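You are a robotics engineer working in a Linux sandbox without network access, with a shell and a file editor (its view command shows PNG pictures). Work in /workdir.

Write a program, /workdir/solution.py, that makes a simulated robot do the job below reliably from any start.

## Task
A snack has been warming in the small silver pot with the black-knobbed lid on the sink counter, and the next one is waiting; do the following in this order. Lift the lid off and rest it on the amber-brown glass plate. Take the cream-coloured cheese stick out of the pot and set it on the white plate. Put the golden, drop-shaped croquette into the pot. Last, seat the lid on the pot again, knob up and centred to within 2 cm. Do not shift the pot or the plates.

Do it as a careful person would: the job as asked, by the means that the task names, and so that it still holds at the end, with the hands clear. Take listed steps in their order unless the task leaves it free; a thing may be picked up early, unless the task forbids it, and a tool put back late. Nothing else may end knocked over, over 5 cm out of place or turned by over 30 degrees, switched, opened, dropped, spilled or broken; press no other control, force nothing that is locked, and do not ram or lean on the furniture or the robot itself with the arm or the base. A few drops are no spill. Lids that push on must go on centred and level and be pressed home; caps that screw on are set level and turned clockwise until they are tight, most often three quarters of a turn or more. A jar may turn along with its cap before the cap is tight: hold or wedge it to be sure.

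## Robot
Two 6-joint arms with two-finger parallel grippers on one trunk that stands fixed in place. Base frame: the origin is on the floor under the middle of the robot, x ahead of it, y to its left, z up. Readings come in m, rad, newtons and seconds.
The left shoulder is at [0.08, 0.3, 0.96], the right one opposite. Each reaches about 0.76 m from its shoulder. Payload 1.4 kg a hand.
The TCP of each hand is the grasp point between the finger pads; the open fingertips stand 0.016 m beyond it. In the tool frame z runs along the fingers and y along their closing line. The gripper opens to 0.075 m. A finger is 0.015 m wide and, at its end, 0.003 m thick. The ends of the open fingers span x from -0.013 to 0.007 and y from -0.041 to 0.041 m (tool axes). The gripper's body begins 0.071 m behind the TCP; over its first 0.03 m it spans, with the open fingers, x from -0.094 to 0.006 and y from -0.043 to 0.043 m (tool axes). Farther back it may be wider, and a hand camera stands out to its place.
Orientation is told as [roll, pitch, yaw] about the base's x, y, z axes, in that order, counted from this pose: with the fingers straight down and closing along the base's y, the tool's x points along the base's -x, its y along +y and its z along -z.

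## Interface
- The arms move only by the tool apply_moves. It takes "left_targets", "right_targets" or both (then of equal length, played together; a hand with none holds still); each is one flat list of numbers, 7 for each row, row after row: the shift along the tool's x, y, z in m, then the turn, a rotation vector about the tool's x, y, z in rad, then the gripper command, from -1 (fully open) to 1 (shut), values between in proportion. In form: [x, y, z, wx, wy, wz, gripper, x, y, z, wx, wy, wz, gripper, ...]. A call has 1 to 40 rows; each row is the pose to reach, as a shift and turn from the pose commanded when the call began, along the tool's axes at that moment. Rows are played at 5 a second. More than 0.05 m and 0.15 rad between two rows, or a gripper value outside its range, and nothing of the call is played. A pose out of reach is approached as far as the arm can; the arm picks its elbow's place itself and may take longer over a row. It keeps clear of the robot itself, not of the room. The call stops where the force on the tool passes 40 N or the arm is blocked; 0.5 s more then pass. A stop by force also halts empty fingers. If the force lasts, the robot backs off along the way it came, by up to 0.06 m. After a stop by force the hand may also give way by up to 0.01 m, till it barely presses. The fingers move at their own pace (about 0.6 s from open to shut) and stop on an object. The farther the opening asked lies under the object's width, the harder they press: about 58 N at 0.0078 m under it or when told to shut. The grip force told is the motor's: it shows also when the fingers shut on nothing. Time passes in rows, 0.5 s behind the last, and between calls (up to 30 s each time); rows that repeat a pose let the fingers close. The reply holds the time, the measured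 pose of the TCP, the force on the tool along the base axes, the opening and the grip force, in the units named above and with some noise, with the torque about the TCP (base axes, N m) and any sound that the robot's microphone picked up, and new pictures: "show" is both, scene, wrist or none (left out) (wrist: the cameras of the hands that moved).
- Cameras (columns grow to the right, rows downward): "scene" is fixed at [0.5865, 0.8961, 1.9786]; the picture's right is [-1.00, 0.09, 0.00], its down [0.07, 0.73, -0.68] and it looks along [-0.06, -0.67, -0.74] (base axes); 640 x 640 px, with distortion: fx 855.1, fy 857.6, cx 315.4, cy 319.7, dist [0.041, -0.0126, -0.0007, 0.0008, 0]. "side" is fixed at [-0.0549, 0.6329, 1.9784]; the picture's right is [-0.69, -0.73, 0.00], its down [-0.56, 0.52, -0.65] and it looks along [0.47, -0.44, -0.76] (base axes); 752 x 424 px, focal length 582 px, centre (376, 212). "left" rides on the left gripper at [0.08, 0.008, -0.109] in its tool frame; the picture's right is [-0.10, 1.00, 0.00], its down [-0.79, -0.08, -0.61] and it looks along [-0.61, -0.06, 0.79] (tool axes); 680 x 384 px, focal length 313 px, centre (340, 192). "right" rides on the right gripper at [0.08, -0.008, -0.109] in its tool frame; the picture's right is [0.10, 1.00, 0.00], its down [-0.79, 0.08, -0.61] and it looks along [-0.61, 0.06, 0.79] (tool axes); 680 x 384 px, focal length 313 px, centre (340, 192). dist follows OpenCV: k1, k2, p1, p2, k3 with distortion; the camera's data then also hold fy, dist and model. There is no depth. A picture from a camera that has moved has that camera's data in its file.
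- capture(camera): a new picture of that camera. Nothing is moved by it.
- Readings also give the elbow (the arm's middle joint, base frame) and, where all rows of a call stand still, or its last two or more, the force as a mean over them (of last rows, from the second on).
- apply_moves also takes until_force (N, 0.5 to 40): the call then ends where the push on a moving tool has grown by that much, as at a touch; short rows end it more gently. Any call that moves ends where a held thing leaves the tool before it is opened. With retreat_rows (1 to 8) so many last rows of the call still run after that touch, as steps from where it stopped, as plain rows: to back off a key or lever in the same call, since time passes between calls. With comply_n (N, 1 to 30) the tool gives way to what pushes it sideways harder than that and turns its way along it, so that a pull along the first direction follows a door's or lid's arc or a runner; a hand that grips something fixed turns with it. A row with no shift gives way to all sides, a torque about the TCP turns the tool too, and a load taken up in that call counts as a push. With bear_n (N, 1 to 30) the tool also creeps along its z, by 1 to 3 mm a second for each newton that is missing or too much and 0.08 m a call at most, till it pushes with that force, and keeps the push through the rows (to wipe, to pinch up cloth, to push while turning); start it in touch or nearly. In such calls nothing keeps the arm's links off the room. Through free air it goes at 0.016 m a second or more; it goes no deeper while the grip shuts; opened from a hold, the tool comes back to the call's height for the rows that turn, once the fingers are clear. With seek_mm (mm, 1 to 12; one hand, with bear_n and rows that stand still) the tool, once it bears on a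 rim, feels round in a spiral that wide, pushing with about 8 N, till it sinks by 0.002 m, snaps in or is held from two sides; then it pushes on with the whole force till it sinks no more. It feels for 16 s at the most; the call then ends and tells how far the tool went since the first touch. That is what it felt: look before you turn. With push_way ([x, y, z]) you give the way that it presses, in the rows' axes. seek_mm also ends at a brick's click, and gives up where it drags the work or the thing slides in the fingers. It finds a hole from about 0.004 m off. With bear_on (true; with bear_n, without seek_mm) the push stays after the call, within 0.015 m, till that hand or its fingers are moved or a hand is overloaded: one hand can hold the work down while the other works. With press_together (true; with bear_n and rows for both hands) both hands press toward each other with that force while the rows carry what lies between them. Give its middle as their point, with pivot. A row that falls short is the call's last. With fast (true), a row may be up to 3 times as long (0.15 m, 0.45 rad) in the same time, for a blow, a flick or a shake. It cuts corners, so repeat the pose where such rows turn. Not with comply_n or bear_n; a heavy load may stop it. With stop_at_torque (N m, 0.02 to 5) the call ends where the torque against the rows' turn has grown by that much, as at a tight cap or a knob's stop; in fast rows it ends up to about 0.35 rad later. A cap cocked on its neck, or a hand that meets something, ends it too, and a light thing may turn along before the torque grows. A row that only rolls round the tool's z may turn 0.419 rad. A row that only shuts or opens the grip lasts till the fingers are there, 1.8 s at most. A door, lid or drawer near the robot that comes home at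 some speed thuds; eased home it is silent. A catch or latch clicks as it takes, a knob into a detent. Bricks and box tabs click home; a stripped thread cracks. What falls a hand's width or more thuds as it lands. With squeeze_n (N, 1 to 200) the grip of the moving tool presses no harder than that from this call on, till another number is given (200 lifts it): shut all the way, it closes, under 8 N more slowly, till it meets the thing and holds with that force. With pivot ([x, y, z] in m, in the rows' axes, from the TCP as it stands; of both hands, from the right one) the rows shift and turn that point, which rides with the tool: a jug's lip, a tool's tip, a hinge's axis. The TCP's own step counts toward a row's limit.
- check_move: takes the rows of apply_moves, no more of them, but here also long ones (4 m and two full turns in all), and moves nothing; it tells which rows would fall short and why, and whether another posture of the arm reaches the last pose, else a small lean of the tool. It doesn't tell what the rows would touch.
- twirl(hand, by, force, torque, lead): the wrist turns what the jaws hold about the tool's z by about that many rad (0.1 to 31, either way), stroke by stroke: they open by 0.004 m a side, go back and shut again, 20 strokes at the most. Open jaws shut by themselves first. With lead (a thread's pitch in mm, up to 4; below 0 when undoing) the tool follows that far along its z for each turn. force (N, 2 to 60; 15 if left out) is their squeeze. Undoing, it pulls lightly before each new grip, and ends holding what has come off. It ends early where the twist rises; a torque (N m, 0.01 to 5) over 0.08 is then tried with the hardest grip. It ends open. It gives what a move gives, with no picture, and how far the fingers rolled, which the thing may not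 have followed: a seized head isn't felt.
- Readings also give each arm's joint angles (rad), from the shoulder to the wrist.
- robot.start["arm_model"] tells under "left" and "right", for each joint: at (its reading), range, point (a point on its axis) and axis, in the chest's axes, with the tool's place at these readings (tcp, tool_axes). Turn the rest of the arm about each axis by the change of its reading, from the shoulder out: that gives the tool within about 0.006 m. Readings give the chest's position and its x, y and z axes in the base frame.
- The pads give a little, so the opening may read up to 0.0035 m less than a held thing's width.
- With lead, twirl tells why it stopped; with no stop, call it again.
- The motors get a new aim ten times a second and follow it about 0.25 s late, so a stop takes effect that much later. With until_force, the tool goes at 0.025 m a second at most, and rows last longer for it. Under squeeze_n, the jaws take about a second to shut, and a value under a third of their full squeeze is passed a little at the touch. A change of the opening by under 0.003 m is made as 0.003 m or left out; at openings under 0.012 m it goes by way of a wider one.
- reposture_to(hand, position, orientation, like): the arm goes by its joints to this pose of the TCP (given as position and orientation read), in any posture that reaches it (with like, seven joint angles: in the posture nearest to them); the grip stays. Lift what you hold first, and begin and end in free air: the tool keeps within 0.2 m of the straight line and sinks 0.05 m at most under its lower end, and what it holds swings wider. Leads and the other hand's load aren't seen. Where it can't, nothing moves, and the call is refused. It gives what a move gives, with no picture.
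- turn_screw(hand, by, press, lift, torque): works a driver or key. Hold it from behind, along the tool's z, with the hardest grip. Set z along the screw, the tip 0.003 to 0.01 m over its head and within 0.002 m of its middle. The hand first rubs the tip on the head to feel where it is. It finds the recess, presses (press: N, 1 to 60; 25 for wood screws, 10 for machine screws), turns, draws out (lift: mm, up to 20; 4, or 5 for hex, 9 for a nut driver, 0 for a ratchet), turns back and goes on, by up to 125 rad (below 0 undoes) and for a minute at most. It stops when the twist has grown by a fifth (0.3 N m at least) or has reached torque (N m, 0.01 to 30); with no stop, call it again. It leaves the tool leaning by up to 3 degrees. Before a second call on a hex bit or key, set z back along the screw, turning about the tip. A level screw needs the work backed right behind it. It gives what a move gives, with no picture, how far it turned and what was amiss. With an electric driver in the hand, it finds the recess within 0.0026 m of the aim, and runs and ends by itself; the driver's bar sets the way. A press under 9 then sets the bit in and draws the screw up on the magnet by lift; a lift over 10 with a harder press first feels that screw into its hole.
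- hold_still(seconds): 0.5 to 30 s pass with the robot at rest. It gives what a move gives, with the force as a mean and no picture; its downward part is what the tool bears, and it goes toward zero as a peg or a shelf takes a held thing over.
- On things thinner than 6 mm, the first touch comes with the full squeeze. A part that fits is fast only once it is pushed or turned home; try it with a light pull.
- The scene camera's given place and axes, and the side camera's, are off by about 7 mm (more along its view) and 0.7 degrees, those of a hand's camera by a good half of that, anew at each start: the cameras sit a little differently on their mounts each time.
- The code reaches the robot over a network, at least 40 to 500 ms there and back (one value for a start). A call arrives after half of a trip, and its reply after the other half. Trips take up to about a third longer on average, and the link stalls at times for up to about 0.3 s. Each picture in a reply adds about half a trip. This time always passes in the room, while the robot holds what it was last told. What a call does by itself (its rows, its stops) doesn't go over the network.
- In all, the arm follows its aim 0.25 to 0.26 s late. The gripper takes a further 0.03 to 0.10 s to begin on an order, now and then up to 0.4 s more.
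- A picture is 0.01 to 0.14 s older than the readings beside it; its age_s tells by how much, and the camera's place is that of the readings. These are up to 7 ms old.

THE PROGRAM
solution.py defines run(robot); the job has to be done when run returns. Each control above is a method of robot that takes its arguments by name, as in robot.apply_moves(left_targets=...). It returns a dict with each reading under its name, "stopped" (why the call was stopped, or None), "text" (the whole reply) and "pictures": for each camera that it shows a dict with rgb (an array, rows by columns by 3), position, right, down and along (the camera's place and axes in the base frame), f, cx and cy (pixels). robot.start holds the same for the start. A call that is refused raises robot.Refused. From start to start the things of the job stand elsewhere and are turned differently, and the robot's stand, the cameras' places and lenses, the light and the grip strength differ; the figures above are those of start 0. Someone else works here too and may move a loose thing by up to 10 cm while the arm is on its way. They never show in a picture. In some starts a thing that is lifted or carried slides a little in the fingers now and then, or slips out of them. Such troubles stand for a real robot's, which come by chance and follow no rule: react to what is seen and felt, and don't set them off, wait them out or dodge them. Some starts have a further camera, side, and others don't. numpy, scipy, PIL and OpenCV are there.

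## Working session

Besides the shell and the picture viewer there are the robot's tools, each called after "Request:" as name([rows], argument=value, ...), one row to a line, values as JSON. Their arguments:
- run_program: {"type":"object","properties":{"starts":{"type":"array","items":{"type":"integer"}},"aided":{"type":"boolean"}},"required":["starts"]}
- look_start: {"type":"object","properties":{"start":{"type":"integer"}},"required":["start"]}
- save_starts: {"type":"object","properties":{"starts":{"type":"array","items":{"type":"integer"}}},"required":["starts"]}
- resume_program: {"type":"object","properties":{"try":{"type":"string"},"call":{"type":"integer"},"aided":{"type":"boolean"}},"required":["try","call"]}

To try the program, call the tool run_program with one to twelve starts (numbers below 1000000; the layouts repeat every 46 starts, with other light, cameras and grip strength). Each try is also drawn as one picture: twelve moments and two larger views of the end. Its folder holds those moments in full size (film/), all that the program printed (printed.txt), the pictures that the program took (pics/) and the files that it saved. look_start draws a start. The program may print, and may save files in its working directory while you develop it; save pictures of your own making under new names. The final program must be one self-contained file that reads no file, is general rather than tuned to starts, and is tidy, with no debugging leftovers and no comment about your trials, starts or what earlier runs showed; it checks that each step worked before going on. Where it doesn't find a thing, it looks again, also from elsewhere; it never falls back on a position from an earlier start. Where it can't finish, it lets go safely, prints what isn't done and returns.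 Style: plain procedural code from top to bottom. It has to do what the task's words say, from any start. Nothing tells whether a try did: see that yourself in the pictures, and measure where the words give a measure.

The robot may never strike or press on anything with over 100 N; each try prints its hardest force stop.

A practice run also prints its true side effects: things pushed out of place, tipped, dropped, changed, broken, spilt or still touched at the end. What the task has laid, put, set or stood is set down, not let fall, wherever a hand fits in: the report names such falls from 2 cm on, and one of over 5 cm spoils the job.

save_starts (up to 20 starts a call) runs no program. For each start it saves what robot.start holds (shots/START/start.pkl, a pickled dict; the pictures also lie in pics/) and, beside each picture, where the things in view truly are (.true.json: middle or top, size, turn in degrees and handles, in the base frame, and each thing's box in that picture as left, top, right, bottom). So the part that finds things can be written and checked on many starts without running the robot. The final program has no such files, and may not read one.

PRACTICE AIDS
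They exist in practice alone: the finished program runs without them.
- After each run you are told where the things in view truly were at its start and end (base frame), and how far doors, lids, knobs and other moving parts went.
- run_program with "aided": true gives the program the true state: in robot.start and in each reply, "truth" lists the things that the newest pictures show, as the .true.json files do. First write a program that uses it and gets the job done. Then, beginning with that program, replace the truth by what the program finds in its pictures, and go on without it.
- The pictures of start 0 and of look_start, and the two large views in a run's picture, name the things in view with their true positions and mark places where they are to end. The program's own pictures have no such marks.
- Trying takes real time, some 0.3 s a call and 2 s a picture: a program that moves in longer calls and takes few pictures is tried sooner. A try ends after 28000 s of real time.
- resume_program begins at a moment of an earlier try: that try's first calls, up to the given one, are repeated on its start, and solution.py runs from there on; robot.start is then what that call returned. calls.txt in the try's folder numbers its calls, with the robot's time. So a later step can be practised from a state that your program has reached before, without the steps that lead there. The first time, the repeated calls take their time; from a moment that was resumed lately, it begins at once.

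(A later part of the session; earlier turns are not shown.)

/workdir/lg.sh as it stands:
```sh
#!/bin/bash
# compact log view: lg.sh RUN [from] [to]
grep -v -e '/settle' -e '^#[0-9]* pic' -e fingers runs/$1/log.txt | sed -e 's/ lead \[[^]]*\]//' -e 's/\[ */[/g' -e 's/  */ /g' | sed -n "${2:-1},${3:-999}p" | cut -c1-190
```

```bash
cd /workdir && cat src/60* src/70*
```

```text
# ----------------------------------------------------------------------------------------------- looking

# Scores of a fit from which it is taken as certain, and as worth following up.
SURE, LIKELY = 0.55, 0.3


def mount_error(arm, view):
    """Where the open fingertips appear against where they should: the camera sits off by the opposite."""
    if arm.gap > OPEN - 0.001 and sum(found.score > 0.7 for found in arm.mounts) < 3:
        tips = [part(cloud, 70, "black", DARKER, (-11.5, 99)) for cloud in finger_edges(0.076, [16.8, 8, -9, -20])]
        arm.mounts.append(find(view, tips, np.zeros(3), (0.012, 0.012), [np.eye(3)], np.full(3, 0.002)))
    best = max([0.55] + [found.score for found in arm.mounts])
    return np.median([found.centre for found in arm.mounts if found.score > best - 0.1] or [np.zeros(3)], axis=0)


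def hand_view(job, arm):
    """A new picture of the hand's camera, placed where that truly is, with the fingers left out."""
    view = new_view(job.robot.capture(camera=arm.side)["pictures"][arm.side])
    axes = view.axes.T @ arm.lens_axes
    arm.reading = view.origin - axes @ arm.lens_origin, axes
    view.origin, view.axes = arm.lens_origin, arm.lens_axes
    view.origin = arm.lens_origin - mount_error(arm, view)
    fingers = finger_edges(arm.gap, np.array([17, -9])) + finger_edges(arm.gap, np.array([-9, -60]))
    body = np.column_stack(combinations([0.006, -0.094], [-0.065, 0.065], [-0.059, -0.1]))
    view = without(view, silhouette(view, fingers + [body]))
    position, axes = true_pose(arm)
    view.origin, view.axes = position + axes @ view.origin, view.axes @ axes.T
    return view


def fixed_views(job):
    return {name: new_view(job.robot.capture(camera=name)["pictures"][name])
            for name in ("scene", "side") if name in job.robot.start["pictures"]}


def learn_twist(arm, view, found, height, earlier):
    """Refine the hand's twist by a sighting of a level thing of known height, and correct that sighting.

    An earlier sighting of the same thing from another distance has to lie on the same line.
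    """
    position, axes = true_pose(arm)
    pivot = position + axes @ TWIST_PIVOT
    found.sway = np.cross(axes.T, found.centre - pivot).T
    aside = unit(np.cross(UP, found.centre - pivot))
    clues = [(found.sway[2], height - found.centre[2], 0.012 * length(found.centre - pivot)),
             (np.cross(axes.T, UP) @ aside, -found.axes[:, 2] @ aside, 0.015)]
    if earlier:
        clues.append((aside @ (found.sway - earlier.sway), aside @ (earlier.centre - found.centre), 0.002))
    change, doubt = np.zeros(3), arm.twist_doubt + np.radians(0.15) ** 2 * np.eye(3)
    for slope, miss, noise in clues:
        variance = slope @ doubt @ slope + noise ** 2
        if (miss - slope @ change) ** 2 < 9 * variance:
            gain = doubt @ slope / variance
            change, doubt = change + gain * (miss - slope @ change), doubt - np.outer(gain, gain) * variance
    arm.twist, arm.twist_doubt, correction = arm.twist + change, doubt, turn(axes @ change)
    found.centre, found.axes = pivot + correction @ (found.centre - pivot), np.eye(3)
    view.origin, view.axes = pivot + correction @ (view.origin - pivot), view.axes @ correction.T


def note_handles(view, pot, centre):
    """Add this view's evidence on how the pot is turned: its handles are darker than what is beside them."""
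    headings = np.linspace(0, np.pi, 45, endpoint=False)
    bars = np.vstack([HANDLE * [x, y, 1] for x in (1, -1) for y in (1, -1)])
    pixels = project(view, centre + bars @ turn(np.outer(-headings, UP)))
    radius = 0.009 * view.focal[0] / length(centre - view.origin)
    light = view.image[..., 0].copy()
    ridges = cv2.morphologyEx(light, cv2.MORPH_BLACKHAT, np.ones((2 * int(radius) + 1,) * 2, np.uint8))
    pot.handle_votes = pot.handle_votes + np.minimum(sample(ridges * view.free, pixels), 0.7).mean(1)
    pot.heading = headings[pot.handle_votes.argmax()]


def past_pot_wall(view, pot):
    """The view without the pot's near wall, which hides part of what is inside."""
    wall = silhouette(view, [pot.centre + revolve([(69, 0), (70, 75)])])
    return without(view, wall & (1 - silhouette(view, [pot.centre + revolve([(66, 76), (70, 100)])])), 1)


def in_pot(job, point):
    pot = job.things.pot
    return pot.centre is not None and length((point - pot.centre)[:2]) < 0.062 and point[2] < pot.centre[2] + pot.brim


def covers_pot(job):
    lid, pot = job.things.lid, job.things.pot
    return length((lid.centre - pot.centre)[:2]) < 0.09


def seek(job, view, thing, near, spread, ways):
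    """The best fit of the thing around a place, allowing for what the pot hides of a snack in it."""
    if thing.snack and in_pot(job, near):
        view = past_pot_wall(view, job.things.pot)
    return find(view, thing.parts, near, spread, ways, thing.slack)


def seek_widely(job, view, thing, near, radius, depth):
    """The best fit within a radius, in all the ways in which the thing may have come to rest."""
    things, fits = job.things, []
    for ways in [thing.upright] + thing.fallen * thing.handled:
        height = COUNTER + 0.005 - (thing.skin @ ways[0][2]).min() if thing.handled else thing.height
        fits.append(find(view, thing.parts, np.append(near[:2], height), (radius, depth), ways, thing.slack))
    if things.lid.handled and length(near[:2] - things.pot.centre[:2]) < radius + 0.05:
        if thing is things.lid:
            fits.append(seek(job, view, thing, things.pot.centre + 0.075 * UP, (0.07, depth), thing.upright + thing.fallen[0]))
        if thing is things.stick:
            for ways, height in ((thing.upright, 0.0415), (thing.fallen[0], 0.02), (stances(45, 30), 0.04)):
                fits.append(seek(job, view, thing, things.pot.centre + height * UP, (0.04, 0.01), ways))
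    return best_of(fits)


def note(job, view, thing, found):
    """Take a fit as the thing's pose. Until the lid is lifted, it also tells where the pot and the stick are."""
    thing.centre, thing.axes, thing.lost = found.centre, found.axes, False
    things = job.things
    if thing is things.lid and not thing.handled:
        for hidden in (things.pot, things.stick):
            hidden.centre, hidden.lost = found.centre + (hidden.height - thing.height) * UP, False
    if thing is things.pot or thing is things.lid and not thing.handled:
        note_handles(view, things.pot, things.pot.centre)


def lookouts(job):
    """Pictures of the counter: first from the fixed cameras, then from each hand in several directions."""
    for arm in job.arms:
        park(job, arm)
    yield list(fixed_views(job).values()), 0.015
    for heading in (-0.45, 0.45, 0.0, 1.1):
        for arm in job.arms:
            if not arm.load:
                point = arm.base * [1, 1, 0] + 0.52 * level(heading * np.sign(arm.base[1])) + COUNTER * UP
                arm.opening = OPEN
                travel(job, arm, *viewpoint(job, arm, point, 0.42, 0.7))
                view = hand_view(job, arm)
                park(job, arm)
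                yield [view], 0.05


def locate(job, things):
    """Find out roughly where those of the things are whose place isn't known."""
    sought = [thing for thing in things if thing.lost]
    scores = {thing.name: LIKELY for thing in sought}
    for views, depth in lookouts(job) if sought else ():
        for thing in sought:
            for view in views:
                near, radius = (thing.centre, 0.3) if thing.handled else ((0.45, 0.0), 0.8)
                found = seek_widely(job, view, thing, near, radius, depth)
                found.score *= 0.6 ** sum(length((found.centre - place)[:2]) < 0.04 for place in thing.missed_at)
                if found.score > scores[thing.name]:
                    scores[thing.name] = found.score
                    note(job, view, thing, found)
        sought = [thing for thing in sought if scores[thing.name] < SURE]
        if not sought:
            return
    for thing in sought:
        if thing.lost:
            thing.missed_at.clear()
            raise RuntimeError(f"the {thing.name} is nowhere to be seen")


def sight(job, arm, thing, ways):
    """Measure the thing with the hand's camera: where it is expected, else farther around. Returns the view and fit."""
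    view = hand_view(job, arm)
    depth = 0.02 if thing.grips else 0.05
    found = seek(job, view, thing, thing.centre, (0.05, depth), ways)
    if found.score < SURE:
        other = seek_widely(job, view, thing, thing.centre, 0.14, depth)
        found = other if other.score > found.score + 0.05 else found
    if found.score < LIKELY:
        thing.lost = True
        thing.missed_at.append(thing.centre)
        raise RuntimeError(f"the {thing.name} is not where it was expected")
    return view, found


def inspect(job, arm, thing):
    """Bring the hand's camera close to a resting thing and measure it; a plate or the pot from far and from near."""
    arm.opening, earlier = OPEN, None
    distances = [0.27] if thing.grips else [0.4, 0.22]
    for _ in range(4):
        expected = thing.centre
        slope = 0.85 if thing.snack and in_pot(job, expected) else 0.62
        travel(job, arm, *viewpoint(job, arm, expected + thing.skin[:, 2].mean() * UP, distances[0], slope))
        view, found = sight(job, arm, thing, [thing.axes] if thing.handled else thing.upright)
        if not thing.grips:
            learn_twist(arm, view, found, thing.height, earlier)
        if thing.handled:
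            found.centre[2] = max(found.centre[2], COUNTER - (thing.skin @ found.axes[2]).min())
        else:
            found.centre[2] = thing.height
        note(job, view, thing, found)
        earlier = found
        if length((thing.centre - expected)[:2]) < 0.05 or len(distances) > 1:
            distances.pop(0)
        if not distances:
            break
    return view


def shows_gold(view, pot):
    """The croquette is too dim inside the pot for its outline to be traced, but its colour shows."""
    opening = silhouette(view, [pot.centre + revolve([(60, 75)])]) * view.free > 0
    return opening.any() and colour_match(view.image[opening], "shaded gold").mean() > 0.01


def watch(job, arm, target, offsets, radius):
    """Where the cameras that stand still see the target, past the working hand. Each may be given a known offset."""
    views = {**fixed_views(job), **{other.side: hand_view(job, other) for other in job.arms if other is not arm}}
    position, axes = true_pose(arm)
    clouds = [hand_spheres(arm, OPEN)[0]] + ([load_skin(arm.load)] if arm.load else [])
    sightings = {}
    for name in views if offsets is None else offsets:
        view = views[name]
        view.origin = view.origin + (0 if offsets is None else offsets[name])
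        view = without(view, silhouette(view, [position + cloud @ axes.T for cloud in clouds]))
        found = seek(job, view, target, target.centre, (radius, 0.04 if offsets is None else 0.005), target.upright)
        if found.score > 0.45:
            sightings[name] = found
    return sightings


# -------------------------------------------------------------------------------------------------- task

ATTEMPTS = 8


def follow_load(arm):
    """Keep the held thing's pose up with the hand."""
    position, axes = true_pose(arm)
    arm.load.thing.centre, arm.load.thing.axes = position + axes @ arm.load.centre, axes @ arm.load.axes


def holds(arm, thing):
    return 0.6 * thing.width < arm.gap < 1.6 * thing.width


def pick(job, arm, thing, target):
    """Take the thing in a way that suits the target, looking again just before the last approach."""
    grasp = plan_grasp(job, [arm], thing, target)
    arm.opening = grasp.gap
    travel(job, arm, *reachable_pose(arm, grasp.position - 0.05 * grasp.axes[:, 2], grasp.axes))
    found = seek(job, hand_view(job, arm), thing, thing.centre, (0.025, 0.012), [thing.axes])
    if found.score > LIKELY and length(found.centre - thing.centre) < 0.015:
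        thing.centre, thing.axes = found.centre, found.axes
    elif found.shown > 0.25:
        raise RuntimeError(f"the {thing.name} has moved")
    position = thing.centre + grasp.grip_at * thing.axes[:, 2] - grasp.axes @ PINCH
    shift_straight(job, arm, position + 0.002 * UP, grasp.axes)
    settle(job, arm, position)
    thing.handled = True
    set_opening(job, arm, 0.0, 10, squeeze_n=thing.squeeze)
    if not holds(arm, thing):
        raise RuntimeError(f"the fingers did not close on the {thing.name}")
    arm.load = load_of(thing, *true_pose(arm), arm.gap)
    arm.load.centre[1] = -grasp.grip_at * arm.load.axes[1, 2]
    arm.taken_at = true_pose(arm)


def squeezed_parts(load):
    """The held thing's shape, flattened to the gap between the fingers if it is soft."""
    closing = load.axes[1]
    share = min(load.gap / np.ptp(load.thing.parts[0].cloud @ closing), 1) if load.thing.snack else 1
    flatten = np.eye(3) - (1 - share) * np.outer(closing, closing)
    return [Record(**{**vars(piece), "cloud": piece.cloud @ flatten}) for piece in load.thing.parts]


def check_load(job, arm, target):
    """See how the thing lies in the fingers now, since it may have slid, and what shows of the target beneath it."""
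    thing = arm.load.thing
    if not holds(arm, thing):
        raise RuntimeError(f"the {thing.name} is no longer held properly")
    view = hand_view(job, arm)
    follow_load(arm)
    found = find(view, squeezed_parts(arm.load), thing.centre, (0.008, 0.02), [thing.axes],
                 np.maximum(thing.slack, [0.12, 0.12, 0]))
    if found.score > LIKELY:
        thing.centre, thing.axes = found.centre, found.axes
        arm.load = load_of(thing, *true_pose(arm), arm.gap)
    view = without(view, silhouette(view, [thing.centre + thing.parts[0].cloud @ thing.axes.T]))
    found = seek(job, view, target, target.centre, (0.008, 0.006), target.upright)
    if found.score > SURE and length(found.centre - target.centre) < 0.012:
        target.centre = found.centre


def placing_on(job, arm, target):
    placing = plan_placing(job, arm, arm.load, target)
    if placing is None:
        raise RuntimeError(f"no way to set the {arm.load.thing.name} down as it is held")
    return placing


def let_go(job, arm):
    """Open the fingers just enough and draw them back along themselves."""
    position, axes = true_pose(arm)
    follow_load(arm)
    set_opening(job, arm, min(arm.gap + RELEASE_ROOM, OPEN), 5)
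    arm.load = None
    shift_straight(job, arm, *reachable_pose(arm, position - 0.05 * axes[:, 2] + 0.01 * UP, axes))


def lower(job, arm, position, axes):
    shift_straight(job, arm, *reachable_pose(arm, position + 0.009 * UP, axes))
    settle(job, arm, position + 0.001 * UP)


def place(job, arm, target, offsets):
    """Carry the load over the target, check that both are where they should be, and set it down."""
    for _ in range(3):
        placing = placing_on(job, arm, target)
        bottom = placing.position[2] + (load_skin(arm.load) @ placing.axes[2]).min()
        lift = max(target.centre[2] + target.brim + 0.015 - bottom, 0.025)
        travel(job, arm, *reachable_pose(arm, placing.position + lift * UP, placing.axes))
        sightings = watch(job, arm, target, offsets, 0.13)
        seen_at = best_of(sightings.values()).centre if sightings else target.centre
        if length(seen_at - target.centre) < 0.012:
            break
        target.centre = seen_at
    check_load(job, arm, target)
    placing = placing_on(job, arm, target)
    travel(job, arm, *reachable_pose(arm, placing.position + lift * UP, placing.axes))
    lower(job, arm, placing.position, placing.axes)
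    let_go(job, arm)


def rests_on(job, thing, target):
    away = length((thing.centre - target.centre)[:2])
    bottom = thing.centre[2] + (thing.skin @ thing.axes[2]).min()
    if not thing.handled or thing.lost or bottom > target.centre[2] + target.brim + 0.008:
        return False
    if thing.snack:
        return away < 0.055
    return away < (0.01 if target is job.things.pot else 0.03) and angle_between(thing.axes[:, 2], UP) < 0.2


def take_turn(job, arm):
    """Only one hand is over the counter at a time."""
    for other in job.arms:
        if other is not arm:
            park(job, other)
    return arm


def check_outcome(job, arm, thing):
    """Look where the thing has come to rest after it left the hand."""
    pot = job.things.pot
    near_pot = length((thing.centre - pot.centre)[:2]) < 0.12
    if thing is job.things.croquette and near_pot and shows_gold(inspect(job, arm, pot), pot):
        thing.centre, thing.lost = pot.centre + 0.022 * UP, False
    else:
        inspect(job, arm, thing)
    thing.unchecked = False


def move_thing(job, thing, target):
    """One attempt to bring the thing onto the target; it ends with a look at the result."""
    pot = job.things.pot
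    locate(job, [target, thing])
    if thing.unchecked:
        check_outcome(job, take_turn(job, min(job.arms, key=lambda arm: length(thing.centre - arm.base))), thing)
        if rests_on(job, thing, target):
            return
    arm = take_turn(job, plan_grasp(job, job.arms, thing, target).arm)
    offsets = {}
    if not (target is pot and covers_pot(job)):
        inspect(job, arm, target)
        offsets = {name: target.centre - seen.centre for name, seen in watch(job, arm, target, None, 0.05).items()}
    if target is not pot and not covers_pot(job) and length(thing.centre - pot.centre) < 0.17:
        inspect(job, arm, pot)
    inspect(job, arm, thing)
    pick(job, arm, thing, target)
    place(job, arm, target, offsets)
    check_outcome(job, arm, thing)


def recover(job, thing):
    """After a setback: put back what is still held, and get the hand clear."""
    thing.unchecked = thing.handled
    for arm in job.arms:
        if arm.load and arm.gap > 0.006:
            position, axes = arm.taken_at
            travel(job, arm, *reachable_pose(arm, position + 0.02 * UP, axes))
            lower(job, arm, position, axes)
            let_go(job, arm)
        elif not arm.parked:
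            if arm.load:
                follow_load(arm)
                thing.centre[2], arm.load = min(thing.centre[2], COUNTER + 0.04), None
            position, axes = true_pose(arm)
            set_opening(job, arm, max(arm.opening, min(arm.gap + RELEASE_ROOM, OPEN)))
            shift_straight(job, arm, *reachable_pose(arm, position - 0.04 * axes[:, 2] + 0.01 * UP, axes))


def do_step(job, thing, target):
    """Try until the thing is seen to rest on the target. Returns whether it does."""
    for _ in range(ATTEMPTS):
        try:
            move_thing(job, thing, target)
            if rests_on(job, thing, target):
                return True
            print(f"The {thing.name} does not rest properly at the {target.name} yet.")
        except (RuntimeError, job.robot.Refused) as setback:
            print(f"Setback: {setback}.")
            for _ in range(3):
                try:
                    recover(job, thing)
                    break
                except (RuntimeError, job.robot.Refused) as setback:
                    print(f"Setback: {setback}.")
    return False


def run(robot):
    job = Record(robot=robot, things=new_things(), arms=[new_arm(robot.start, side) for side in ("left", "right")])
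    things = job.things
    steps = [(things.lid, things.amber), (things.stick, things.white), (things.croquette, things.pot),
             (things.lid, things.pot)]
    try:
        for arm in job.arms:
            raise_over_counter(job, arm)
        locate(job, [things.lid, things.amber, things.white, things.croquette])
        while steps and do_step(job, *steps[0]):
            steps.pop(0)
        for arm in job.arms:
            park(job, arm)
    except (RuntimeError, robot.Refused) as setback:
        print(f"Stopped: {setback}.")
    for thing, target in steps:
        print(f"Not done: the {thing.name} to the {target.name}.")
    if not steps:
        print("Done.")
```

```bash
cd /workdir && cat src/dev.py pics.py refind.py t_plan.py lib.py ed.py; ls runs runs/010_start0
```

```text
# ================= development wrapper (never in the final file)
import pickle as _pk, traceback as _tb, sys as _sys, time as _time
np.set_printoptions(linewidth=220, precision=4, suppress=True)
_D = Record(lines=[], pics=[], finds=[], truth={}, job=None, calls=0)
def _log(*a): _D.lines.append(' '.join(str(x) for x in a))
def _who():
    f = _sys._getframe(2); n = []
    while f and f.f_code.co_name != 'run':
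        if f.f_code.co_name[0] not in '_<' and f.f_code.co_name not in ('play', 'follow', 'wrapped', 'hand_view'): n.append(f.f_code.co_name)
        f = f.f_back
    return '/'.join(n[::-1][-3:])
def _truth(r):
    T = {}
    for t in r.get('truth') or []:
        n = t['name']
        if n == 'lid': continue
        if n == 'side plate': n = 'amber' if max(t['size']) > 0.17 else 'white'
        T[{'small pot': 'pot', 'small pot lid': 'lid', 'curd cheese stick': 'stick', 'chicken croquette': 'croquette'}.get(n, n)] = t
    for n, t in T.items():
        o = _D.truth.get(n)
        if n in ('pot', 'lid', 'stick', 'croquette', 'amber', 'white') and (o is None or length(np.subtract(o['centre'], t['centre'])) > 0.0009 or abs(o['tilt'] - t['tilt']) > 0):
            _log('      TRUE', n, t['centre'], 'tilt', t['tilt'], 'yaw', t['yaw'], t.get('handles', ''))
    _D.truth.update(T); return T
class _Robot:
    def __init__(s, r): s.r = r; s.start = dict(r.start); s.Refused = r.Refused; _truth(r.start); s.start.pop('truth', None)
    def capture(s, camera):
        r = s.r.capture(camera=camera); _D.calls += 1; _log(f'#{_D.calls} pic{len(_D.pics)}', camera, _who()); T = _truth(r)
        arm = [a for a in (_D.job.arms if _D.job else []) if a.side == camera]
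        _D.pics.append(dict(camera=camera, pic=r['pictures'][camera], truth=dict(_D.truth), shown=list(T), who=_who(), arm=_pk.loads(_pk.dumps({k: v for k, v in vars(arm[0]).items() if k != 'load'})) if arm else None))
        r['pictures'][camera]['_n'] = len(_D.pics) - 1
        return r
    def apply_moves(s, **k):
        r = s.r.apply_moves(**k); _D.calls += 1; _D.last = r
        if r['stopped'] or 'out of reach' in r['text'] or 'sound' in r['text'] or 'heard' in r['text']:
            _log('   !!', r['stopped'], [l for l in r['text'].split('\n') if not l.startswith(('left_', 'right_', 'chest', 'time_s')) and 'joints allow' not in l])
        return r
    def __getattr__(s, n): return getattr(s.r, n)
_play, _find, _run, _new_view, _plan_grasp, _learn = play, find, run, new_view, plan_grasp, learn_twist
def new_view(p):
    v = _new_view(p); v.n = p.get('_n', -1); return v
def play(job, arm, positions, axes, **o):
    _D.job = job
    try: _play(job, arm, positions, axes, **o)
    finally:
        r = _D.last; p, R = true_pose(arm)
        _log(f"#{_D.calls} t={r['time_s']:.0f}", arm.side[0], _who(), len(positions), 'at', p, 'pitch %.0f' % np.degrees(np.arccos(-R[2, 2])), 'miss', (1000 * (arm.reading[0] - arm.goal[0])).round(1),
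             'lead', (1000 * (arm.command[0] - arm.goal[0])).round(1), 'F', r[arm.side + '_ft_force'], 'gap', arm.gap, r[arm.side + '_gripper_force'])
def find(view, parts, near, spread, axes, lean):
    if _time.process_time() > 240: raise SystemError('CPU guard')
    t = _time.process_time(); f = _find(view, parts, near, spread, axes, lean); f.axis = f.axes[:, 2]
    n = [k for k, th in vars(_D.job.things).items() if any(p is parts[0] for p in th.parts)] or ['fingers' if parts[0].colour == 'black' else 'other']; n = n[0]; e = ''
    if n in _D.truth:
        e = 'err', (1000 * (f.centre + {'lid': .0175, 'pot': .0375, 'croquette': .01, 'stick': 0}.get(n, -.0105) * f.axis - _D.truth[n]['centre'])).round(1)
    _log(f'    find{len(_D.finds)} pic{view.n}', _D.pics[view.n]['camera'], n, '%.2f/%.2f' % (f.score, f.shown), f.centre, 'axis', np.round(f.axis, 2), *(['yaw %.0f' % ((np.degrees(np.arctan2(f.axes[1, 0], f.axes[0, 0])) + 45) % 90 - 45)] if n == 'stick' else []), 'r%.2f' % spread[0], *e, '%.1fs' % (_time.process_time() - t))
    _D.finds.append(dict(pic=view.n, name=n, origin=view.origin, cam_axes=view.axes, free=np.packbits(view.free > .5), near=near.copy(), spread=spread, axes=axes, lean=lean, found=_pk.loads(_pk.dumps(f)), pot=None if _D.job.things.pot.centre is None else _D.job.things.pot.centre.copy(), who=_who()))
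    return f
def plan_grasp(job, arms, thing, target):
    t = _time.process_time(); g = _plan_grasp(job, arms, thing, target)
    _log('    plan', thing.name, '->', target.name, g.arm.side, 'cost %.1f pitch %.0f grip %.3f' % (g.cost, np.degrees(np.arccos(-g.axes[2, 2])), g.grip_at), 'handles %.0f' % np.degrees(job.things.pot.heading), '%.1fs' % (_time.process_time() - t)); return g
def learn_twist(arm, *a):
    _learn(arm, *a); _log('    twist', arm.side, np.degrees(arm.twist).round(1))
_gold = shows_gold
def shows_gold(view, pot):
    o = silhouette(view, [pot.centre + revolve([(60, 75)])]) * view.free > 0; _log('    gold share %.3f' % colour_match(view.image[o], 'shaded gold').mean()); return _gold(view, pot)
def run(robot):
    global print
    _print = print
    def print(*a): _log('SAY', *a); _print(*a)
    try: _run(_Robot(robot)); _log('END cpu %.0f' % _time.process_time(), 't', _D.last['time_s'])
    except Exception: _log(_tb.format_exc()); _print(_tb.format_exc()[-400:])
    finally:
        open('log.txt', 'w').write('\n'.join(_D.lines) + '\n')
        for p in _D.pics: p['pic'] = dict(p['pic'], rgb=cv2.imencode('.png', p['pic']['rgb'])[1])
        _pk.dump(dict(pics=_D.pics, finds=_D.finds), open('log.pkl', 'wb'))
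from lib import *
def loadrun(r):
    D=pickle.load(open(glob.glob(f'runs/{r}')[0]+'/log.pkl','rb'))
    for p in D['pics']: p['pic']['rgb']=cv2.imdecode(p['pic']['rgb'],1)
    return D
def view_of(D,f):
    v=new_view(D['pics'][f['pic']]['pic']); v.origin,v.axes=f['origin'],f['cam_axes']; v.free=np.float32(np.unpackbits(f['free'])[:v.free.size].reshape(v.free.shape)); return v
if __name__=='__main__':
    ims=[]
    for a in sys.argv[1:]:
        if '_' in a: D=loadrun(a); continue
        if a[0]=='f':
            f=D['finds'][int(a[1:])]; th=getattr(new_things(),f['name']); p=D['pics'][f['pic']]
            ims.append(crop(p['pic']['rgb'],view_of(D,f),th.parts,[f['found']],f['found'].centre,.075 if f['name'] in('stick','croquette') else .125,400,f"{a} {f['name']} {f['found'].score:.2f}",p['camera'] in('left','right'))); continue
        p=D['pics'][int(a)]; im=gam(p['pic']['rgb'],.7)
        if p['camera'] in('left','right'): im=im[::-1,::-1].copy()
        cv2.putText(im,a+' '+p['camera'],(4,18),0,.6,(255,255,0),2); ims.append(im)
    show(ims,min(len(ims),3 if ims[0].shape[1]>500 else 5))
# refind.py RUN idx[w] ... : repeat logged finds with the present code (w = wide search as handled)
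from pics import *
ims=[]
OFF={'lid':.0175,'pot':.038,'croquette':.01,'stick':-.0005,'amber':-.010,'white':-.011}
for a in sys.argv[1:]:
    if '_' in a: D=loadrun(a); continue
    f=D['finds'][int(a.rstrip('w'))]; job=Record(things=new_things()); th=getattr(job.things,f['name']); p=D['pics'][f['pic']]; v=view_of(D,f); t=time.time(); job.things.pot.centre=f.get('pot')
    if a[-1]=='w': th.handled=True; g=seek_widely(job,v,th,f['near'],.14 if p['arm'] else .3,.02)
    else: g=find(v,th.parts,f['near'],f['spread'],f['axes'],np.maximum(th.slack,f['lean']))
    T=p['truth'].get(f['name']); e=T and (1000*(g.centre+OFF[f['name']]*g.axes[:,2]-T['centre'])).round(1)
    print(a,f['name'],'%.2f -> %.2f/%.2f tint %.2f'%(f['found'].score,g.score,g.shown,getattr(g,'tint',0)),g.axes[:,2].round(2),'err',e,'%.1fs'%(time.time()-t))
    ims.append(crop(p['pic']['rgb'],v,th.parts,[g],g.centre+th.skin[:,2].mean()*UP,.07 if th.snack else .12,380,f"{a} {f['name']} {g.score:.2f}",p['camera'] in('left','right')))
show(ims,min(5,len(ims)))
from lib import *
from kin import truth
from multiprocessing import Pool
def setup(s):
    st=pickle.load(open(f'shots/{s}/start.pkl','rb')); T=truth(s)
    job=Record(robot=None,things=new_things(),arms=[new_arm(st,x) for x in ('left','right')]); th=job.things
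    y=np.radians(T['pot']['yaw']); th.pot.heading=y; th.stick.axes=turn(y*UP)
    T.setdefault('stick',{'centre':list(np.array(T['pot']['centre'])+.02*level(y+np.pi/2))})
    for n,t in vars(th).items(): t.centre=np.array(list(T[n[:4] if n=='croquette' else n]['centre'][:2])+[t.height])
    return job
def desc(g): return 'p%2.0f r%3.0f'%(np.degrees(np.arccos(-g.axes[2,2])),np.degrees(np.arcsin(g.axes[2,1])))
def one(s):
    job=setup(s); th=job.things; row=[]; t0=time.time()
    for a,b in ((th.lid,th.amber),(th.stick,th.white),(th.croquette,th.pot),(th.lid,th.pot)):
        try:
            g=plan_grasp(job,job.arms,a,b); L=load_of(a,g.position,g.axes,g.gap-GRASP_ROOM); p=plan_placing(job,g.arm,L,b)
            c1=clearance(job,g.arm,g.position[None],g.axes[None],g.gap)[0]; c2=clearance(job,g.arm,p.position[None],p.axes[None],p.gap,a)[0]
            a.centre,a.axes=p.position+p.axes@L.centre,p.axes@L.axes
            if a is th.lid: row.append('%s c%4.1f/%4.1f'%(g.arm.side[0],g.cost,p.cost)); continue
            row.append('%s %s/%s g%2.0f w%2.0f c%4.1f/%4.1f r%2.0f/%2.0f off%2.0f t%2.0f z%3.0f'%(g.arm.side[0],desc(g),desc(p),g.grip_at*1000,g.gap*1000,g.cost,p.cost,c1*1000,c2*1000,1000*length((a.centre-b.centre)[:2]),np.degrees(angle_between(a.axes[:,2],UP)),1000*(a.centre[2]+(a.skin@a.axes.T)[:,2].min()-.92)))
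        except RuntimeError as e: row.append('%-62s'%'NONE'); a.centre=b.centre+.02*UP
    return '%2d '%s+' | '.join(row)+' %.1fs'%(time.time()-t0)
if __name__=='__main__':
    with Pool(2) as P: print('\n'.join(P.map(one,[int(x) for x in sys.argv[1:]] or range(36),1)))
import glob as _g
for _f in sorted(_g.glob('/workdir/src/[0-9]*.py')): exec(compile(open(_f).read(),_f,'exec'))
import pickle,glob,time,sys
from PIL import Image
from mont import mont
np.set_printoptions(linewidth=200,precision=3,suppress=True)
def gam(im,g=0.6): return (255*(im/255.)**g).astype(np.uint8)
def crop(rgb,view,parts,fits,centre,rad,size=260,text='',flip=False):
    mid=project(view,centre); s=rad/length(centre-view.origin)*view.focal[0]; z=size/2/s
    M=np.array([[z,0,size/2-z*mid[0]],[0,z,size/2-z*mid[1]]]); g=gam(rgb); g[view.free<.5,2]=130
    im=cv2.warpAffine(g,M,(size,size),flags=cv2.INTER_CUBIC)
    for f,c in zip(fits,[(0,255,0),(255,0,0),(0,200,255)]):
        for p,P,N in outlines(view,parts,f.centre,f.axes):
            for u in project(view,f.centre+P): cv2.circle(im,tuple(int(np.clip(round(x),-999,9999)) for x in M@[*u,1]),1,c,-1)
    if flip: im=im[::-1,::-1].copy()
    for i,t in enumerate(text.split('\n')): cv2.putText(im,t,(2,14+15*i),0,.45,(0,0,0),3); cv2.putText(im,t,(2,14+15*i),0,.45,(255,255,0),1)
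    return im
def show(ims,cols,name='a'): Image.fromarray(mont(ims,cols)).save(f'/workdir/view/{name}.png')
import glob
def sub(old,new,count=1):
    hits=[f for f in glob.glob('/workdir/src/*.py') if old in open(f).read()]
    assert len(hits)==1,(hits,old)
    s=open(hits[0]).read(); assert count==0 or s.count(old)==count,(s.count(old),old)
    open(hits[0],'w').write(s.replace(old,new))
runs:
003_start0
004_start0
005_start1
005_start10
005_start13
005_start24
005_start4
005_start8
006_start1
006_start13
006_start4
007_start1
007_start4
008_start13
008_start20
008_start4
009_start18
009_start4
010_start0
010_start1
010_start13
010_start18
010_start2
010_start3
010_start4
010_start5
010_start6
010_start7

runs/010_start0:
calls.txt
film
film.png
log.pkl
log.txt
pics
printed.txt
solution.py
```

```bash
cd /workdir && ./lg.sh 010_start0 1 95
```

```text
 TRUE lid [0.616, 0.016, 1.022] tilt 7 yaw -86.0 [[0.617, 0.014, 1.039]]
 TRUE amber [0.622, -0.31, 0.932] tilt 0 yaw 95.0 
 TRUE stick [0.615, 0.04, 0.961] tilt 0 yaw -86.0 
 TRUE white [0.76, 0.251, 0.934] tilt 0 yaw 116.0 
 TRUE croquette [0.515, 0.351, 0.948] tilt 0 yaw 154.0 
 TRUE pot [0.616, 0.019, 0.958] tilt 0 yaw 4.0 
#1 t=2 l raise_over_counter 8 at [0.3067 0.2999 1.046 ] pitch 16 miss [0.6 -0.3 -4. ] F [3.4, -0.9, 1.5] gap 0.075 0.0
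#2 t=4 l raise_over_counter 5 at [0.2621 0.3002 1.0993] pitch 31 miss [2.1 0.2 -0.7] F [1.2, -2.3, 1.8] gap 0.075 0.0
#3 t=6 r raise_over_counter 8 at [0.3602 -0.3005 1.0443] pitch 16 miss [0.2 0. -5.7] F [2.1, -0.3, -1.6] gap 0.075 0.1
#4 t=8 r raise_over_counter 6 at [0.262 -0.2994 1.1007] pitch 32 miss [2. 0.6 0.7] F [1.3, 0.0, 1.4] gap 0.075 0.1
 find0 pic0 scene lid 0.67/1.00 [0.6051 0.006 1.0054] axis [0.03 -0.1 0.99] r0.80 err [-10.4 -11.7 0.8] 1.3s
 find1 pic1 side lid 0.69/1.00 [0.6126 0.0191 1.0047] axis [0.01 -0.11 0.99] r0.80 err [-3.2 1.2 0.1] 1.6s
 find2 pic0 scene amber 0.67/1.00 [0.6128 -0.3247 0.9427] axis [0.02 0.02 1. ] r0.80 err [-9.4 -14.9 0.2] 0.6s
 find3 pic1 side amber 0.80/1.00 [0.6182 -0.3074 0.9428] axis [-0.01 0.01 1. ] r0.80 err [-3.7 2.6 0.3] 0.6s
 find4 pic0 scene white 0.78/1.00 [0.7478 0.2476 0.9467] axis [-0.01 0.04 1. ] r0.80 err [-12.1 -3.7 2.2] 0.7s
 find5 pic1 side white 0.89/1.00 [0.7523 0.2537 0.9457] axis [-0.03 0. 1. ] r0.80 err [-7.5 2.7 1.2] 0.8s
 find6 pic0 scene croquette 0.80/1.00 [0.4988 0.3434 0.9385] axis [0. 0. 1.] r0.80 err [-16.2 -7.6 0.5] 1.2s
 find7 pic1 side croquette 0.63/1.00 [0.5124 0.3521 0.9377] axis [-0. 0. 1.] r0.80 err [-2.7 1.1 -0.3] 0.8s
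 plan lid -> amber plate right cost 2.7 pitch 60 grip 0.036 handles 4 0.1s
#7 t=19 r move_thing/inspect/travel 8 at [0.4201 -0.2972 1.1141] pitch 30 miss [-1. -0.4 0.5] F [-4.3, -0.4, -5.9] gap 0.075 0.0
 find9 pic2 right amber 0.83/0.93 [0.632 -0.3174 0.9731] axis [-0.09 0.02 1. ] r0.05 err [10.9 -7.6 30.6] 0.1s
 twist right [-0.6 5.2 0.7]
#9 t=22 r move_thing/inspect/travel 8 at [0.5561 -0.3036 1.0069] pitch 29 miss [-2.9 2.3 2.4] F [-6.8, 1.3, -2.5] gap 0.075 0.1
 find11 pic3 right amber 0.82/0.91 [0.6171 -0.3146 0.9453] axis [-0.02 0.01 1. ] r0.05 err [-4.7 -4.6 2.8] 0.2s
 twist right [-1. 5.7 0.5]
 find13 pic4 scene amber 0.71/0.83 [0.6127 -0.3196 0.9468] axis [0.02 0.02 1. ] r0.05 err [-9.5 -9.8 4.3] 0.1s
 find14 pic5 side amber 0.73/0.74 [0.619 -0.3075 0.9421] axis [-0. 0. 1.] r0.05 err [-3. 2.4 -0.4] 0.1s
 find15 pic6 left amber 0.46/0.54 [0.6239 -0.3173 0.959 ] axis [0.05 -0. 1. ] r0.05 err [1.4 -7.2 16.5] 0.1s
#14 t=27 r move_thing/inspect/travel 13 at [0.495 -0.0397 1.1184] pitch 42 miss [0. -0.1 4.5] F [0.7, -0.4, -1.1] gap 0.075 0.0
 find17 pic7 right lid 0.62/1.00 [0.6105 0.0247 1.0115] axis [0.01 -0.13 0.99] r0.05 err [-5.4 6.4 6.8] 0.2s
 plan lid -> amber plate right cost 2.7 pitch 56 grip 0.036 handles 4 0.1s
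#16 t=30 r move_thing/pick/travel 6 at [0.5658 -0.0002 1.0757] pitch 56 miss [-2.1 -0.7 5. ] F [-2.0, -2.3, -1.1] gap 0.0471 0.1
 find18 pic8 right lid 0.70/1.00 [0.6049 0.0321 1.0155] axis [0.01 -0.16 0.99] r0.03 err [-10.8 13.2 10.8] 0.2s
#18 t=32 r move_thing/pick/shift_straight 7 at [0.5993 0.0228 1.061 ] pitch 57 miss [-1.1 -1.4 5.4] F [-6.4, -4.4, -2.5] gap 0.0471 0.2
#21 t=38 r move_thing/pick/set_opening 10 at [0.6003 0.0237 1.0546] pitch 57 miss [0. -0.5 1. ] F [-0.5, -0.7, 0.8] gap 0.0325 33.4
#22 t=44 r move_thing/place/travel 25 at [0.6085 -0.3111 0.9965] pitch 53 miss [-1.6 1.7 -6.7] F [5.4, 0.1, 2.9] gap 0.0325 33.5
 TRUE lid [0.625, -0.311, 0.967] tilt 2 yaw -105.0 [[0.626, -0.31, 0.984]]
 find20 pic9 scene amber 0.45/0.63 [0.616 -0.311 0.942] axis [0. 0.01 1. ] r0.13 err [-6.1 -1.1 -0.5] 0.1s
 find21 pic10 side amber 0.59/0.51 [0.6144 -0.3111 0.942 ] axis [-0.01 -0.01 1. ] r0.13 err [-7.5 -1. -0.5] 0.1s
 find22 pic11 left amber 0.15/0.36 [0.6266 -0.307 0.942 ] axis [0. -0.01 1. ] r0.13 err [4.5 3.1 -0.5] 0.1s
 find23 pic12 right other 0.61/0.93 [0.6175 -0.3123 0.9585] axis [0.04 0.03 1. ] r0.01 0.2s
 find24 pic12 right amber 0.12/0.20 [0.6149 -0.3108 0.943 ] axis [0.02 -0.1 1. ] r0.01 err [-7.2 0.2 0.5] 0.1s
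#27 t=47 r move_thing/place/travel 2 at [0.6033 -0.3116 0.9879] pitch 53 miss [-1.6 1.2 -13.3] F [5.3, 0.8, 0.5] gap 0.0325 34.2
#28 t=48 r place/lower/shift_straight 4 at [0.6074 -0.3121 0.9841] pitch 55 miss [2.1 0.7 -1.1] F [4.3, 0.1, 1.0] gap 0.0325 34.3
#32 t=54 r place/let_go/set_opening 5 at [0.6017 -0.3117 0.977 ] pitch 56 miss [-3.8 0.8 -0.2] F [-3.2, 0.6, -0.8] gap 0.0425 0.1
#33 t=56 r place/let_go/shift_straight 9 at [0.5689 -0.3108 1.0184] pitch 58 miss [3.6 0.8 -1.4] F [4.5, 0.5, 0.2] gap 0.0425 0.0
#34 t=58 r check_outcome/inspect/travel 8 at [0.5252 -0.3031 1.0707] pitch 30 miss [-1.3 -0.3 2.6] F [-5.9, 0.0, -5.7] gap 0.075 0.0
 TRUE lid [0.626, -0.312, 0.955] tilt 2 yaw -105.0 [[0.625, -0.312, 0.972]]
 find26 pic13 right lid 0.79/1.00 [0.6212 -0.3134 0.9408] axis [-0.03 0.02 1. ] r0.05 err [-5.3 -1. 3.3] 0.2s
 plan cheese stick -> white plate left cost 3.6 pitch 60 grip 0.024 handles 4 0.4s
#36 t=63 r take_turn/park/travel 12 at [0.2624 -0.3012 1.1018] pitch 32 miss [2.3 -1.2 1.8] F [0.9, 1.0, 3.4] gap 0.075 0.1
#37 t=66 l move_thing/inspect/travel 11 at [0.5209 0.2631 1.1094] pitch 36 miss [-0.9 1.4 3.4] F [-8.6, 0.6, -6.7] gap 0.075 0.0
 find28 pic14 left white 0.95/1.00 [0.7558 0.2426 0.9458] axis [-0.01 0.02 1. ] r0.05 err [-4.1 -8.7 1.3] 0.1s
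 twist left [-0.8 0.1 1.1]
#39 t=68 l move_thing/inspect/travel 6 at [0.614 0.2509 1.033 ] pitch 41 miss [-2.8 2.7 3.5] F [-12.3, 1.3, -6.5] gap 0.075 0.1
 find30 pic15 left white 0.95/1.00 [0.7572 0.2476 0.9448] axis [-0.01 0. 1. ] r0.05 err [-2.7 -3.5 0.3] 0.1s
 twist left [-1.7 0.1 0.1]
 find32 pic16 scene white 0.87/1.00 [0.7465 0.2525 0.9546] axis [-0. 0.02 1. ] r0.05 err [-13.5 1.3 10.1] 0.1s
 find33 pic17 side white 0.73/0.69 [0.7547 0.2535 0.9442] axis [-0.01 0.01 1. ] r0.05 err [-5.2 2.4 -0.3] 0.1s
 find34 pic18 right white 0.66/1.00 [0.7647 0.2437 0.9412] axis [-0.01 -0. 1. ] r0.05 err [4.9 -7.3 -3.3] 0.1s
#44 t=73 l move_thing/inspect/travel 11 at [0.4265 0.1099 1.1193] pitch 32 miss [2.2 0.4 -3.4] F [-1.7, 1.2, -4.2] gap 0.075 0.1
 find36 pic19 left pot 0.77/0.99 [0.6149 0.0231 0.9214] axis [0.01 0. 1. ] r0.05 err [-0.7 4.3 0.9] 0.1s
 twist left [-1.8 0.2 0.2]
#46 t=75 l move_thing/inspect/travel 6 at [0.5089 0.0679 1.0526] pitch 35 miss [-3.6 1.7 2.6] F [-6.0, 3.9, -5.2] gap 0.075 0.1
 find38 pic20 left pot 0.72/0.95 [0.6162 0.0253 0.9208] axis [0.01 0. 1. ] r0.05 err [0.5 6.4 0.3] 0.2s
 twist left [-2.2 0.2 -0.2]
#48 t=77 l move_thing/inspect/travel 2 at [0.5027 0.0705 1.0545] pitch 34 miss [2. -0.9 -12.7] F [0.8, 0.0, -2.4] gap 0.075 0.0
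 find40 pic21 left stick 0.80/0.62 [0.6175 0.0464 0.9619] axis [0. 0.01 1. ] yaw 4 r0.05 err [2.5 6.4 0.9] 0.8s
 plan cheese stick -> white plate left cost 9.0 pitch 60 grip 0.024 handles 4 0.2s
#50 t=82 l move_thing/pick/travel 11 at [0.5685 0.0436 1.0199] pitch 60 miss [-0.3 1.8 7.3] F [0.1, 1.5, 0.7] gap 0.048 0.0
 find41 pic22 left stick 0.04/0.29 [0.618 0.0442 0.9684] axis [0.01 0.01 1. ] yaw 6 r0.03 err [3. 4.2 7.4] 0.2s
SAY Setback: the cheese stick has moved.
#52 t=84 l do_step/recover/set_opening 3 at [0.5683 0.0432 1.0196] pitch 60 miss [-0.5 1.4 7. ] F [0.4, 0.7, 0.4] gap 0.058 0.1
#53 t=86 l do_step/recover/shift_straight 8 at [0.5369 0.0385 1.0454] pitch 60 miss [3. -1.8 -4.5] F [4.8, -3.1, 1.4] gap 0.058 0.1
 plan cheese stick -> white plate left cost 9.0 pitch 60 grip 0.024 handles 4 0.4s
#54 t=89 l move_thing/inspect/travel 10 at [0.5097 0.2612 1.1187] pitch 35 miss [-0.2 -1.6 3.1] F [4.4, -0.2, 4.3] gap 0.075 0.1
 find43 pic23 left white 0.95/1.00 [0.7573 0.2609 0.9436] axis [-0.01 -0.01 1. ] r0.05 err [-2.6 9.9 -0.9] 0.1s
 twist left [-2.1 0.2 -0.2]
#56 t=92 l move_thing/inspect/travel 7 at [0.6164 0.2595 1.0318] pitch 41 miss [-2.4 -1.6 2.3] F [-10.9, 0.1, -5.1] gap 0.075 0.0
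 find45 pic24 left white 0.81/1.00 [0.7604 0.2613 0.9443] axis [-0. 0.01 1. ] r0.05 err [0.4 10.3 -0.2] 0.1s
 twist left [-2.2 0.1 -0.2]
 find46 pic25 scene white 0.89/1.00 [0.7463 0.2532 0.9558] axis [-0. 0.02 1. ] r0.05 err [-13.7 2. 11.3] 0.1s
 find47 pic26 side white 0.69/0.67 [0.7547 0.2536 0.9441] axis [-0.01 0.01 1. ] r0.05 err [-5.1 2.5 -0.4] 0.1s
 find48 pic27 right white 0.66/1.00 [0.7684 0.2512 0.9398] axis [-0.02 0.01 1. ] r0.05 err [8.6 0.1 -4.6] 0.1s
#61 t=97 l move_thing/inspect/travel 11 at [0.4317 0.1105 1.1176] pitch 31 miss [1.6 -0.2 -5.1] F [5.6, -1.2, 2.7] gap 0.075 0.0
 find50 pic28 left pot 0.77/0.97 [0.6165 0.0272 0.9211] axis [0.01 -0. 1. ] r0.05 err [0.8 8.1 0.6] 0.1s
 twist left [-2.2 0.2 -0.2]
#63 t=99 l move_thing/inspect/travel 6 at [0.5106 0.0699 1.0529] pitch 35 miss [-3.3 0.7 3. ] F [-8.4, 4.2, -4.9] gap 0.075 0.1
 find52 pic29 left pot 0.72/0.95 [0.6167 0.0263 0.9205] axis [0.01 0. 1. ] r0.05 err [1. 7.3 -0. ] 0.1s
 twist left [-2.2 0.2 -0.1]
#65 t=101 l move_thing/inspect/travel 2 at [0.5201 0.0813 1.0596] pitch 35 miss [-1.5 -0.6 2.7] F [-11.6, 6.2, -7.1] gap 0.075 0.1
 find54 pic30 left stick 0.85/0.61 [0.6167 0.0475 0.9617] axis [0. 0. 1.] yaw 4 r0.05 err [1.7 7.5 0.7] 0.8s
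 plan cheese stick -> white plate left cost 8.3 pitch 56 grip 0.024 handles 4 0.2s
#67 t=105 l move_thing/pick/travel 10 at [0.5687 0.045 1.0221] pitch 56 miss [-1.3 2. 6.1] F [0.4, 0.3, 2.2] gap 0.049 0.1
 find55 pic31 left stick 0.26/0.46 [0.6157 0.0445 0.9595] axis [0.01 0. 1. ] yaw 4 r0.03 err [0.7 4.5 -1.5] 0.2s
```

```bash
cd /workdir && grep -n "stick .*r0.03" runs/010_start*/log.txt | cut -c1-170; python pics.py 010_start0 21 22 31 20 8 12
```

```text
runs/010_start0/log.txt:111:    find41 pic22 left stick 0.04/0.29 [0.618  0.0442 0.9684] axis [0.01 0.01 1.  ] yaw 6 r0.03 err [3.  4.2 7.4] 0.2s
runs/010_start0/log.txt:149:    find55 pic31 left stick 0.26/0.46 [0.6157 0.0445 0.9595] axis [0.01 0.   1.  ] yaw 4 r0.03 err [ 0.7  4.5 -1.5] 0.2s
runs/010_start0/log.txt:187:    find69 pic40 left stick 0.07/0.26 [0.6178 0.0446 0.9661] axis [0.01 0.   1.  ] yaw 6 r0.03 err [2.8 4.6 5.1] 0.2s
runs/010_start0/log.txt:225:    find83 pic49 left stick 0.06/0.26 [0.6174 0.0481 0.9659] axis [-0.  0.  1.] yaw 3 r0.03 err [2.4 8.1 4.9] 0.2s
runs/010_start0/log.txt:263:    find97 pic58 left stick 0.27/0.47 [0.6159 0.0439 0.9597] axis [0.01 0.   1.  ] yaw 5 r0.03 err [ 0.9  3.9 -1.3] 0.2s
runs/010_start0/log.txt:301:    find111 pic67 left stick 0.27/0.47 [0.6157 0.044  0.9595] axis [0.01 0.01 1.  ] yaw 5 r0.03 err [ 0.7  4.  -1.5] 0.2s
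runs/010_start0/log.txt:339:    find125 pic76 left stick 0.05/0.29 [0.6164 0.0535 0.9703] axis [0.01 0.01 1.  ] yaw 7 r0.03 err [ 1.4 13.5  9.3] 0.2s
runs/010_start0/log.txt:377:    find139 pic85 left stick 0.27/0.45 [0.6157 0.044  0.9595] axis [0.01 0.   1.  ] yaw 5 r0.03 err [ 0.7  4.  -1.5] 0.2s
runs/010_start1/log.txt:111:    find40 pic22 left stick 0.67/0.50 [ 0.5865 -0.0062  0.9618] axis [-0.01 -0.    1.  ] yaw 1 r0.03 err [5.5 6.8 0.8] 0.2s
runs/010_start13/log.txt:110:    find41 pic22 left stick 0.48/0.57 [0.5701 0.0526 0.9645] axis [-0.    0.02  1.  ] yaw 2 r0.03 err [ -1.9 -11.4   3.5] 0.2s
runs/010_start18/log.txt:106:    find39 pic22 left stick 0.71/0.72 [ 0.4836 -0.0323  0.9616] axis [0.01 0.02 1.  ] yaw -4 r0.03 err [ -7.4 -14.3   0.6] 0.2s
runs/010_start2/log.txt:108:    find40 pic22 left stick 0.65/0.51 [ 0.5797 -0.0156  0.9621] axis [-0.01 -0.01  1.  ] yaw -1 r0.03 err [8.7 5.4 1.1] 0.2s
runs/010_start3/log.txt:111:    find40 pic22 right stick 0.70/0.61 [ 0.4594 -0.4554  0.963 ] axis [-0.   -0.01  1.  ] yaw 42 r0.03 err [ 4.4 -2.4  2. ] 0.2s
runs/010_start3/log.txt:159:    find57 pic32 right stick 0.79/0.58 [ 0.4591 -0.4569  0.9626] axis [-0.01 -0.    1.  ] yaw 12 r0.03 err [ 1.1 -2.9  1.6] 0.2s
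runs/010_start4/log.txt:109:    find40 pic22 left stick 0.84/0.57 [0.5549 0.0213 0.9598] axis [ 0. -0.  1.] yaw 4 r0.03 err [ 2.9 10.3 -1.2] 0.2s
runs/010_start5/log.txt:109:    find37 pic22 left stick 0.04/0.29 [0.64   0.0244 0.9693] axis [0.01 0.   1.  ] yaw -5 r0.03 err [4.  4.4 8.3] 0.2s
runs/010_start5/log.txt:143:    find47 pic31 left stick 0.00/0.23 [0.6418 0.0283 0.9672] axis [0.01 0.01 1.  ] yaw -9 r0.03 err [5.8 8.3 6.2] 0.2s
runs/010_start6/log.txt:110:    find41 pic22 left stick 0.85/0.54 [0.6051 0.0171 0.9617] axis [-0.    0.01  1.  ] yaw 0 r0.03 err [ 1.1 -0.9  0.7] 0.2s
runs/010_start7/log.txt:110:    find42 pic22 left stick 0.55/0.53 [ 0.5834 -0.0662  0.9641] axis [0.01 0.01 1.  ] yaw -2 r0.03 err [-3.6 -8.2  3.1] 0.2s
```

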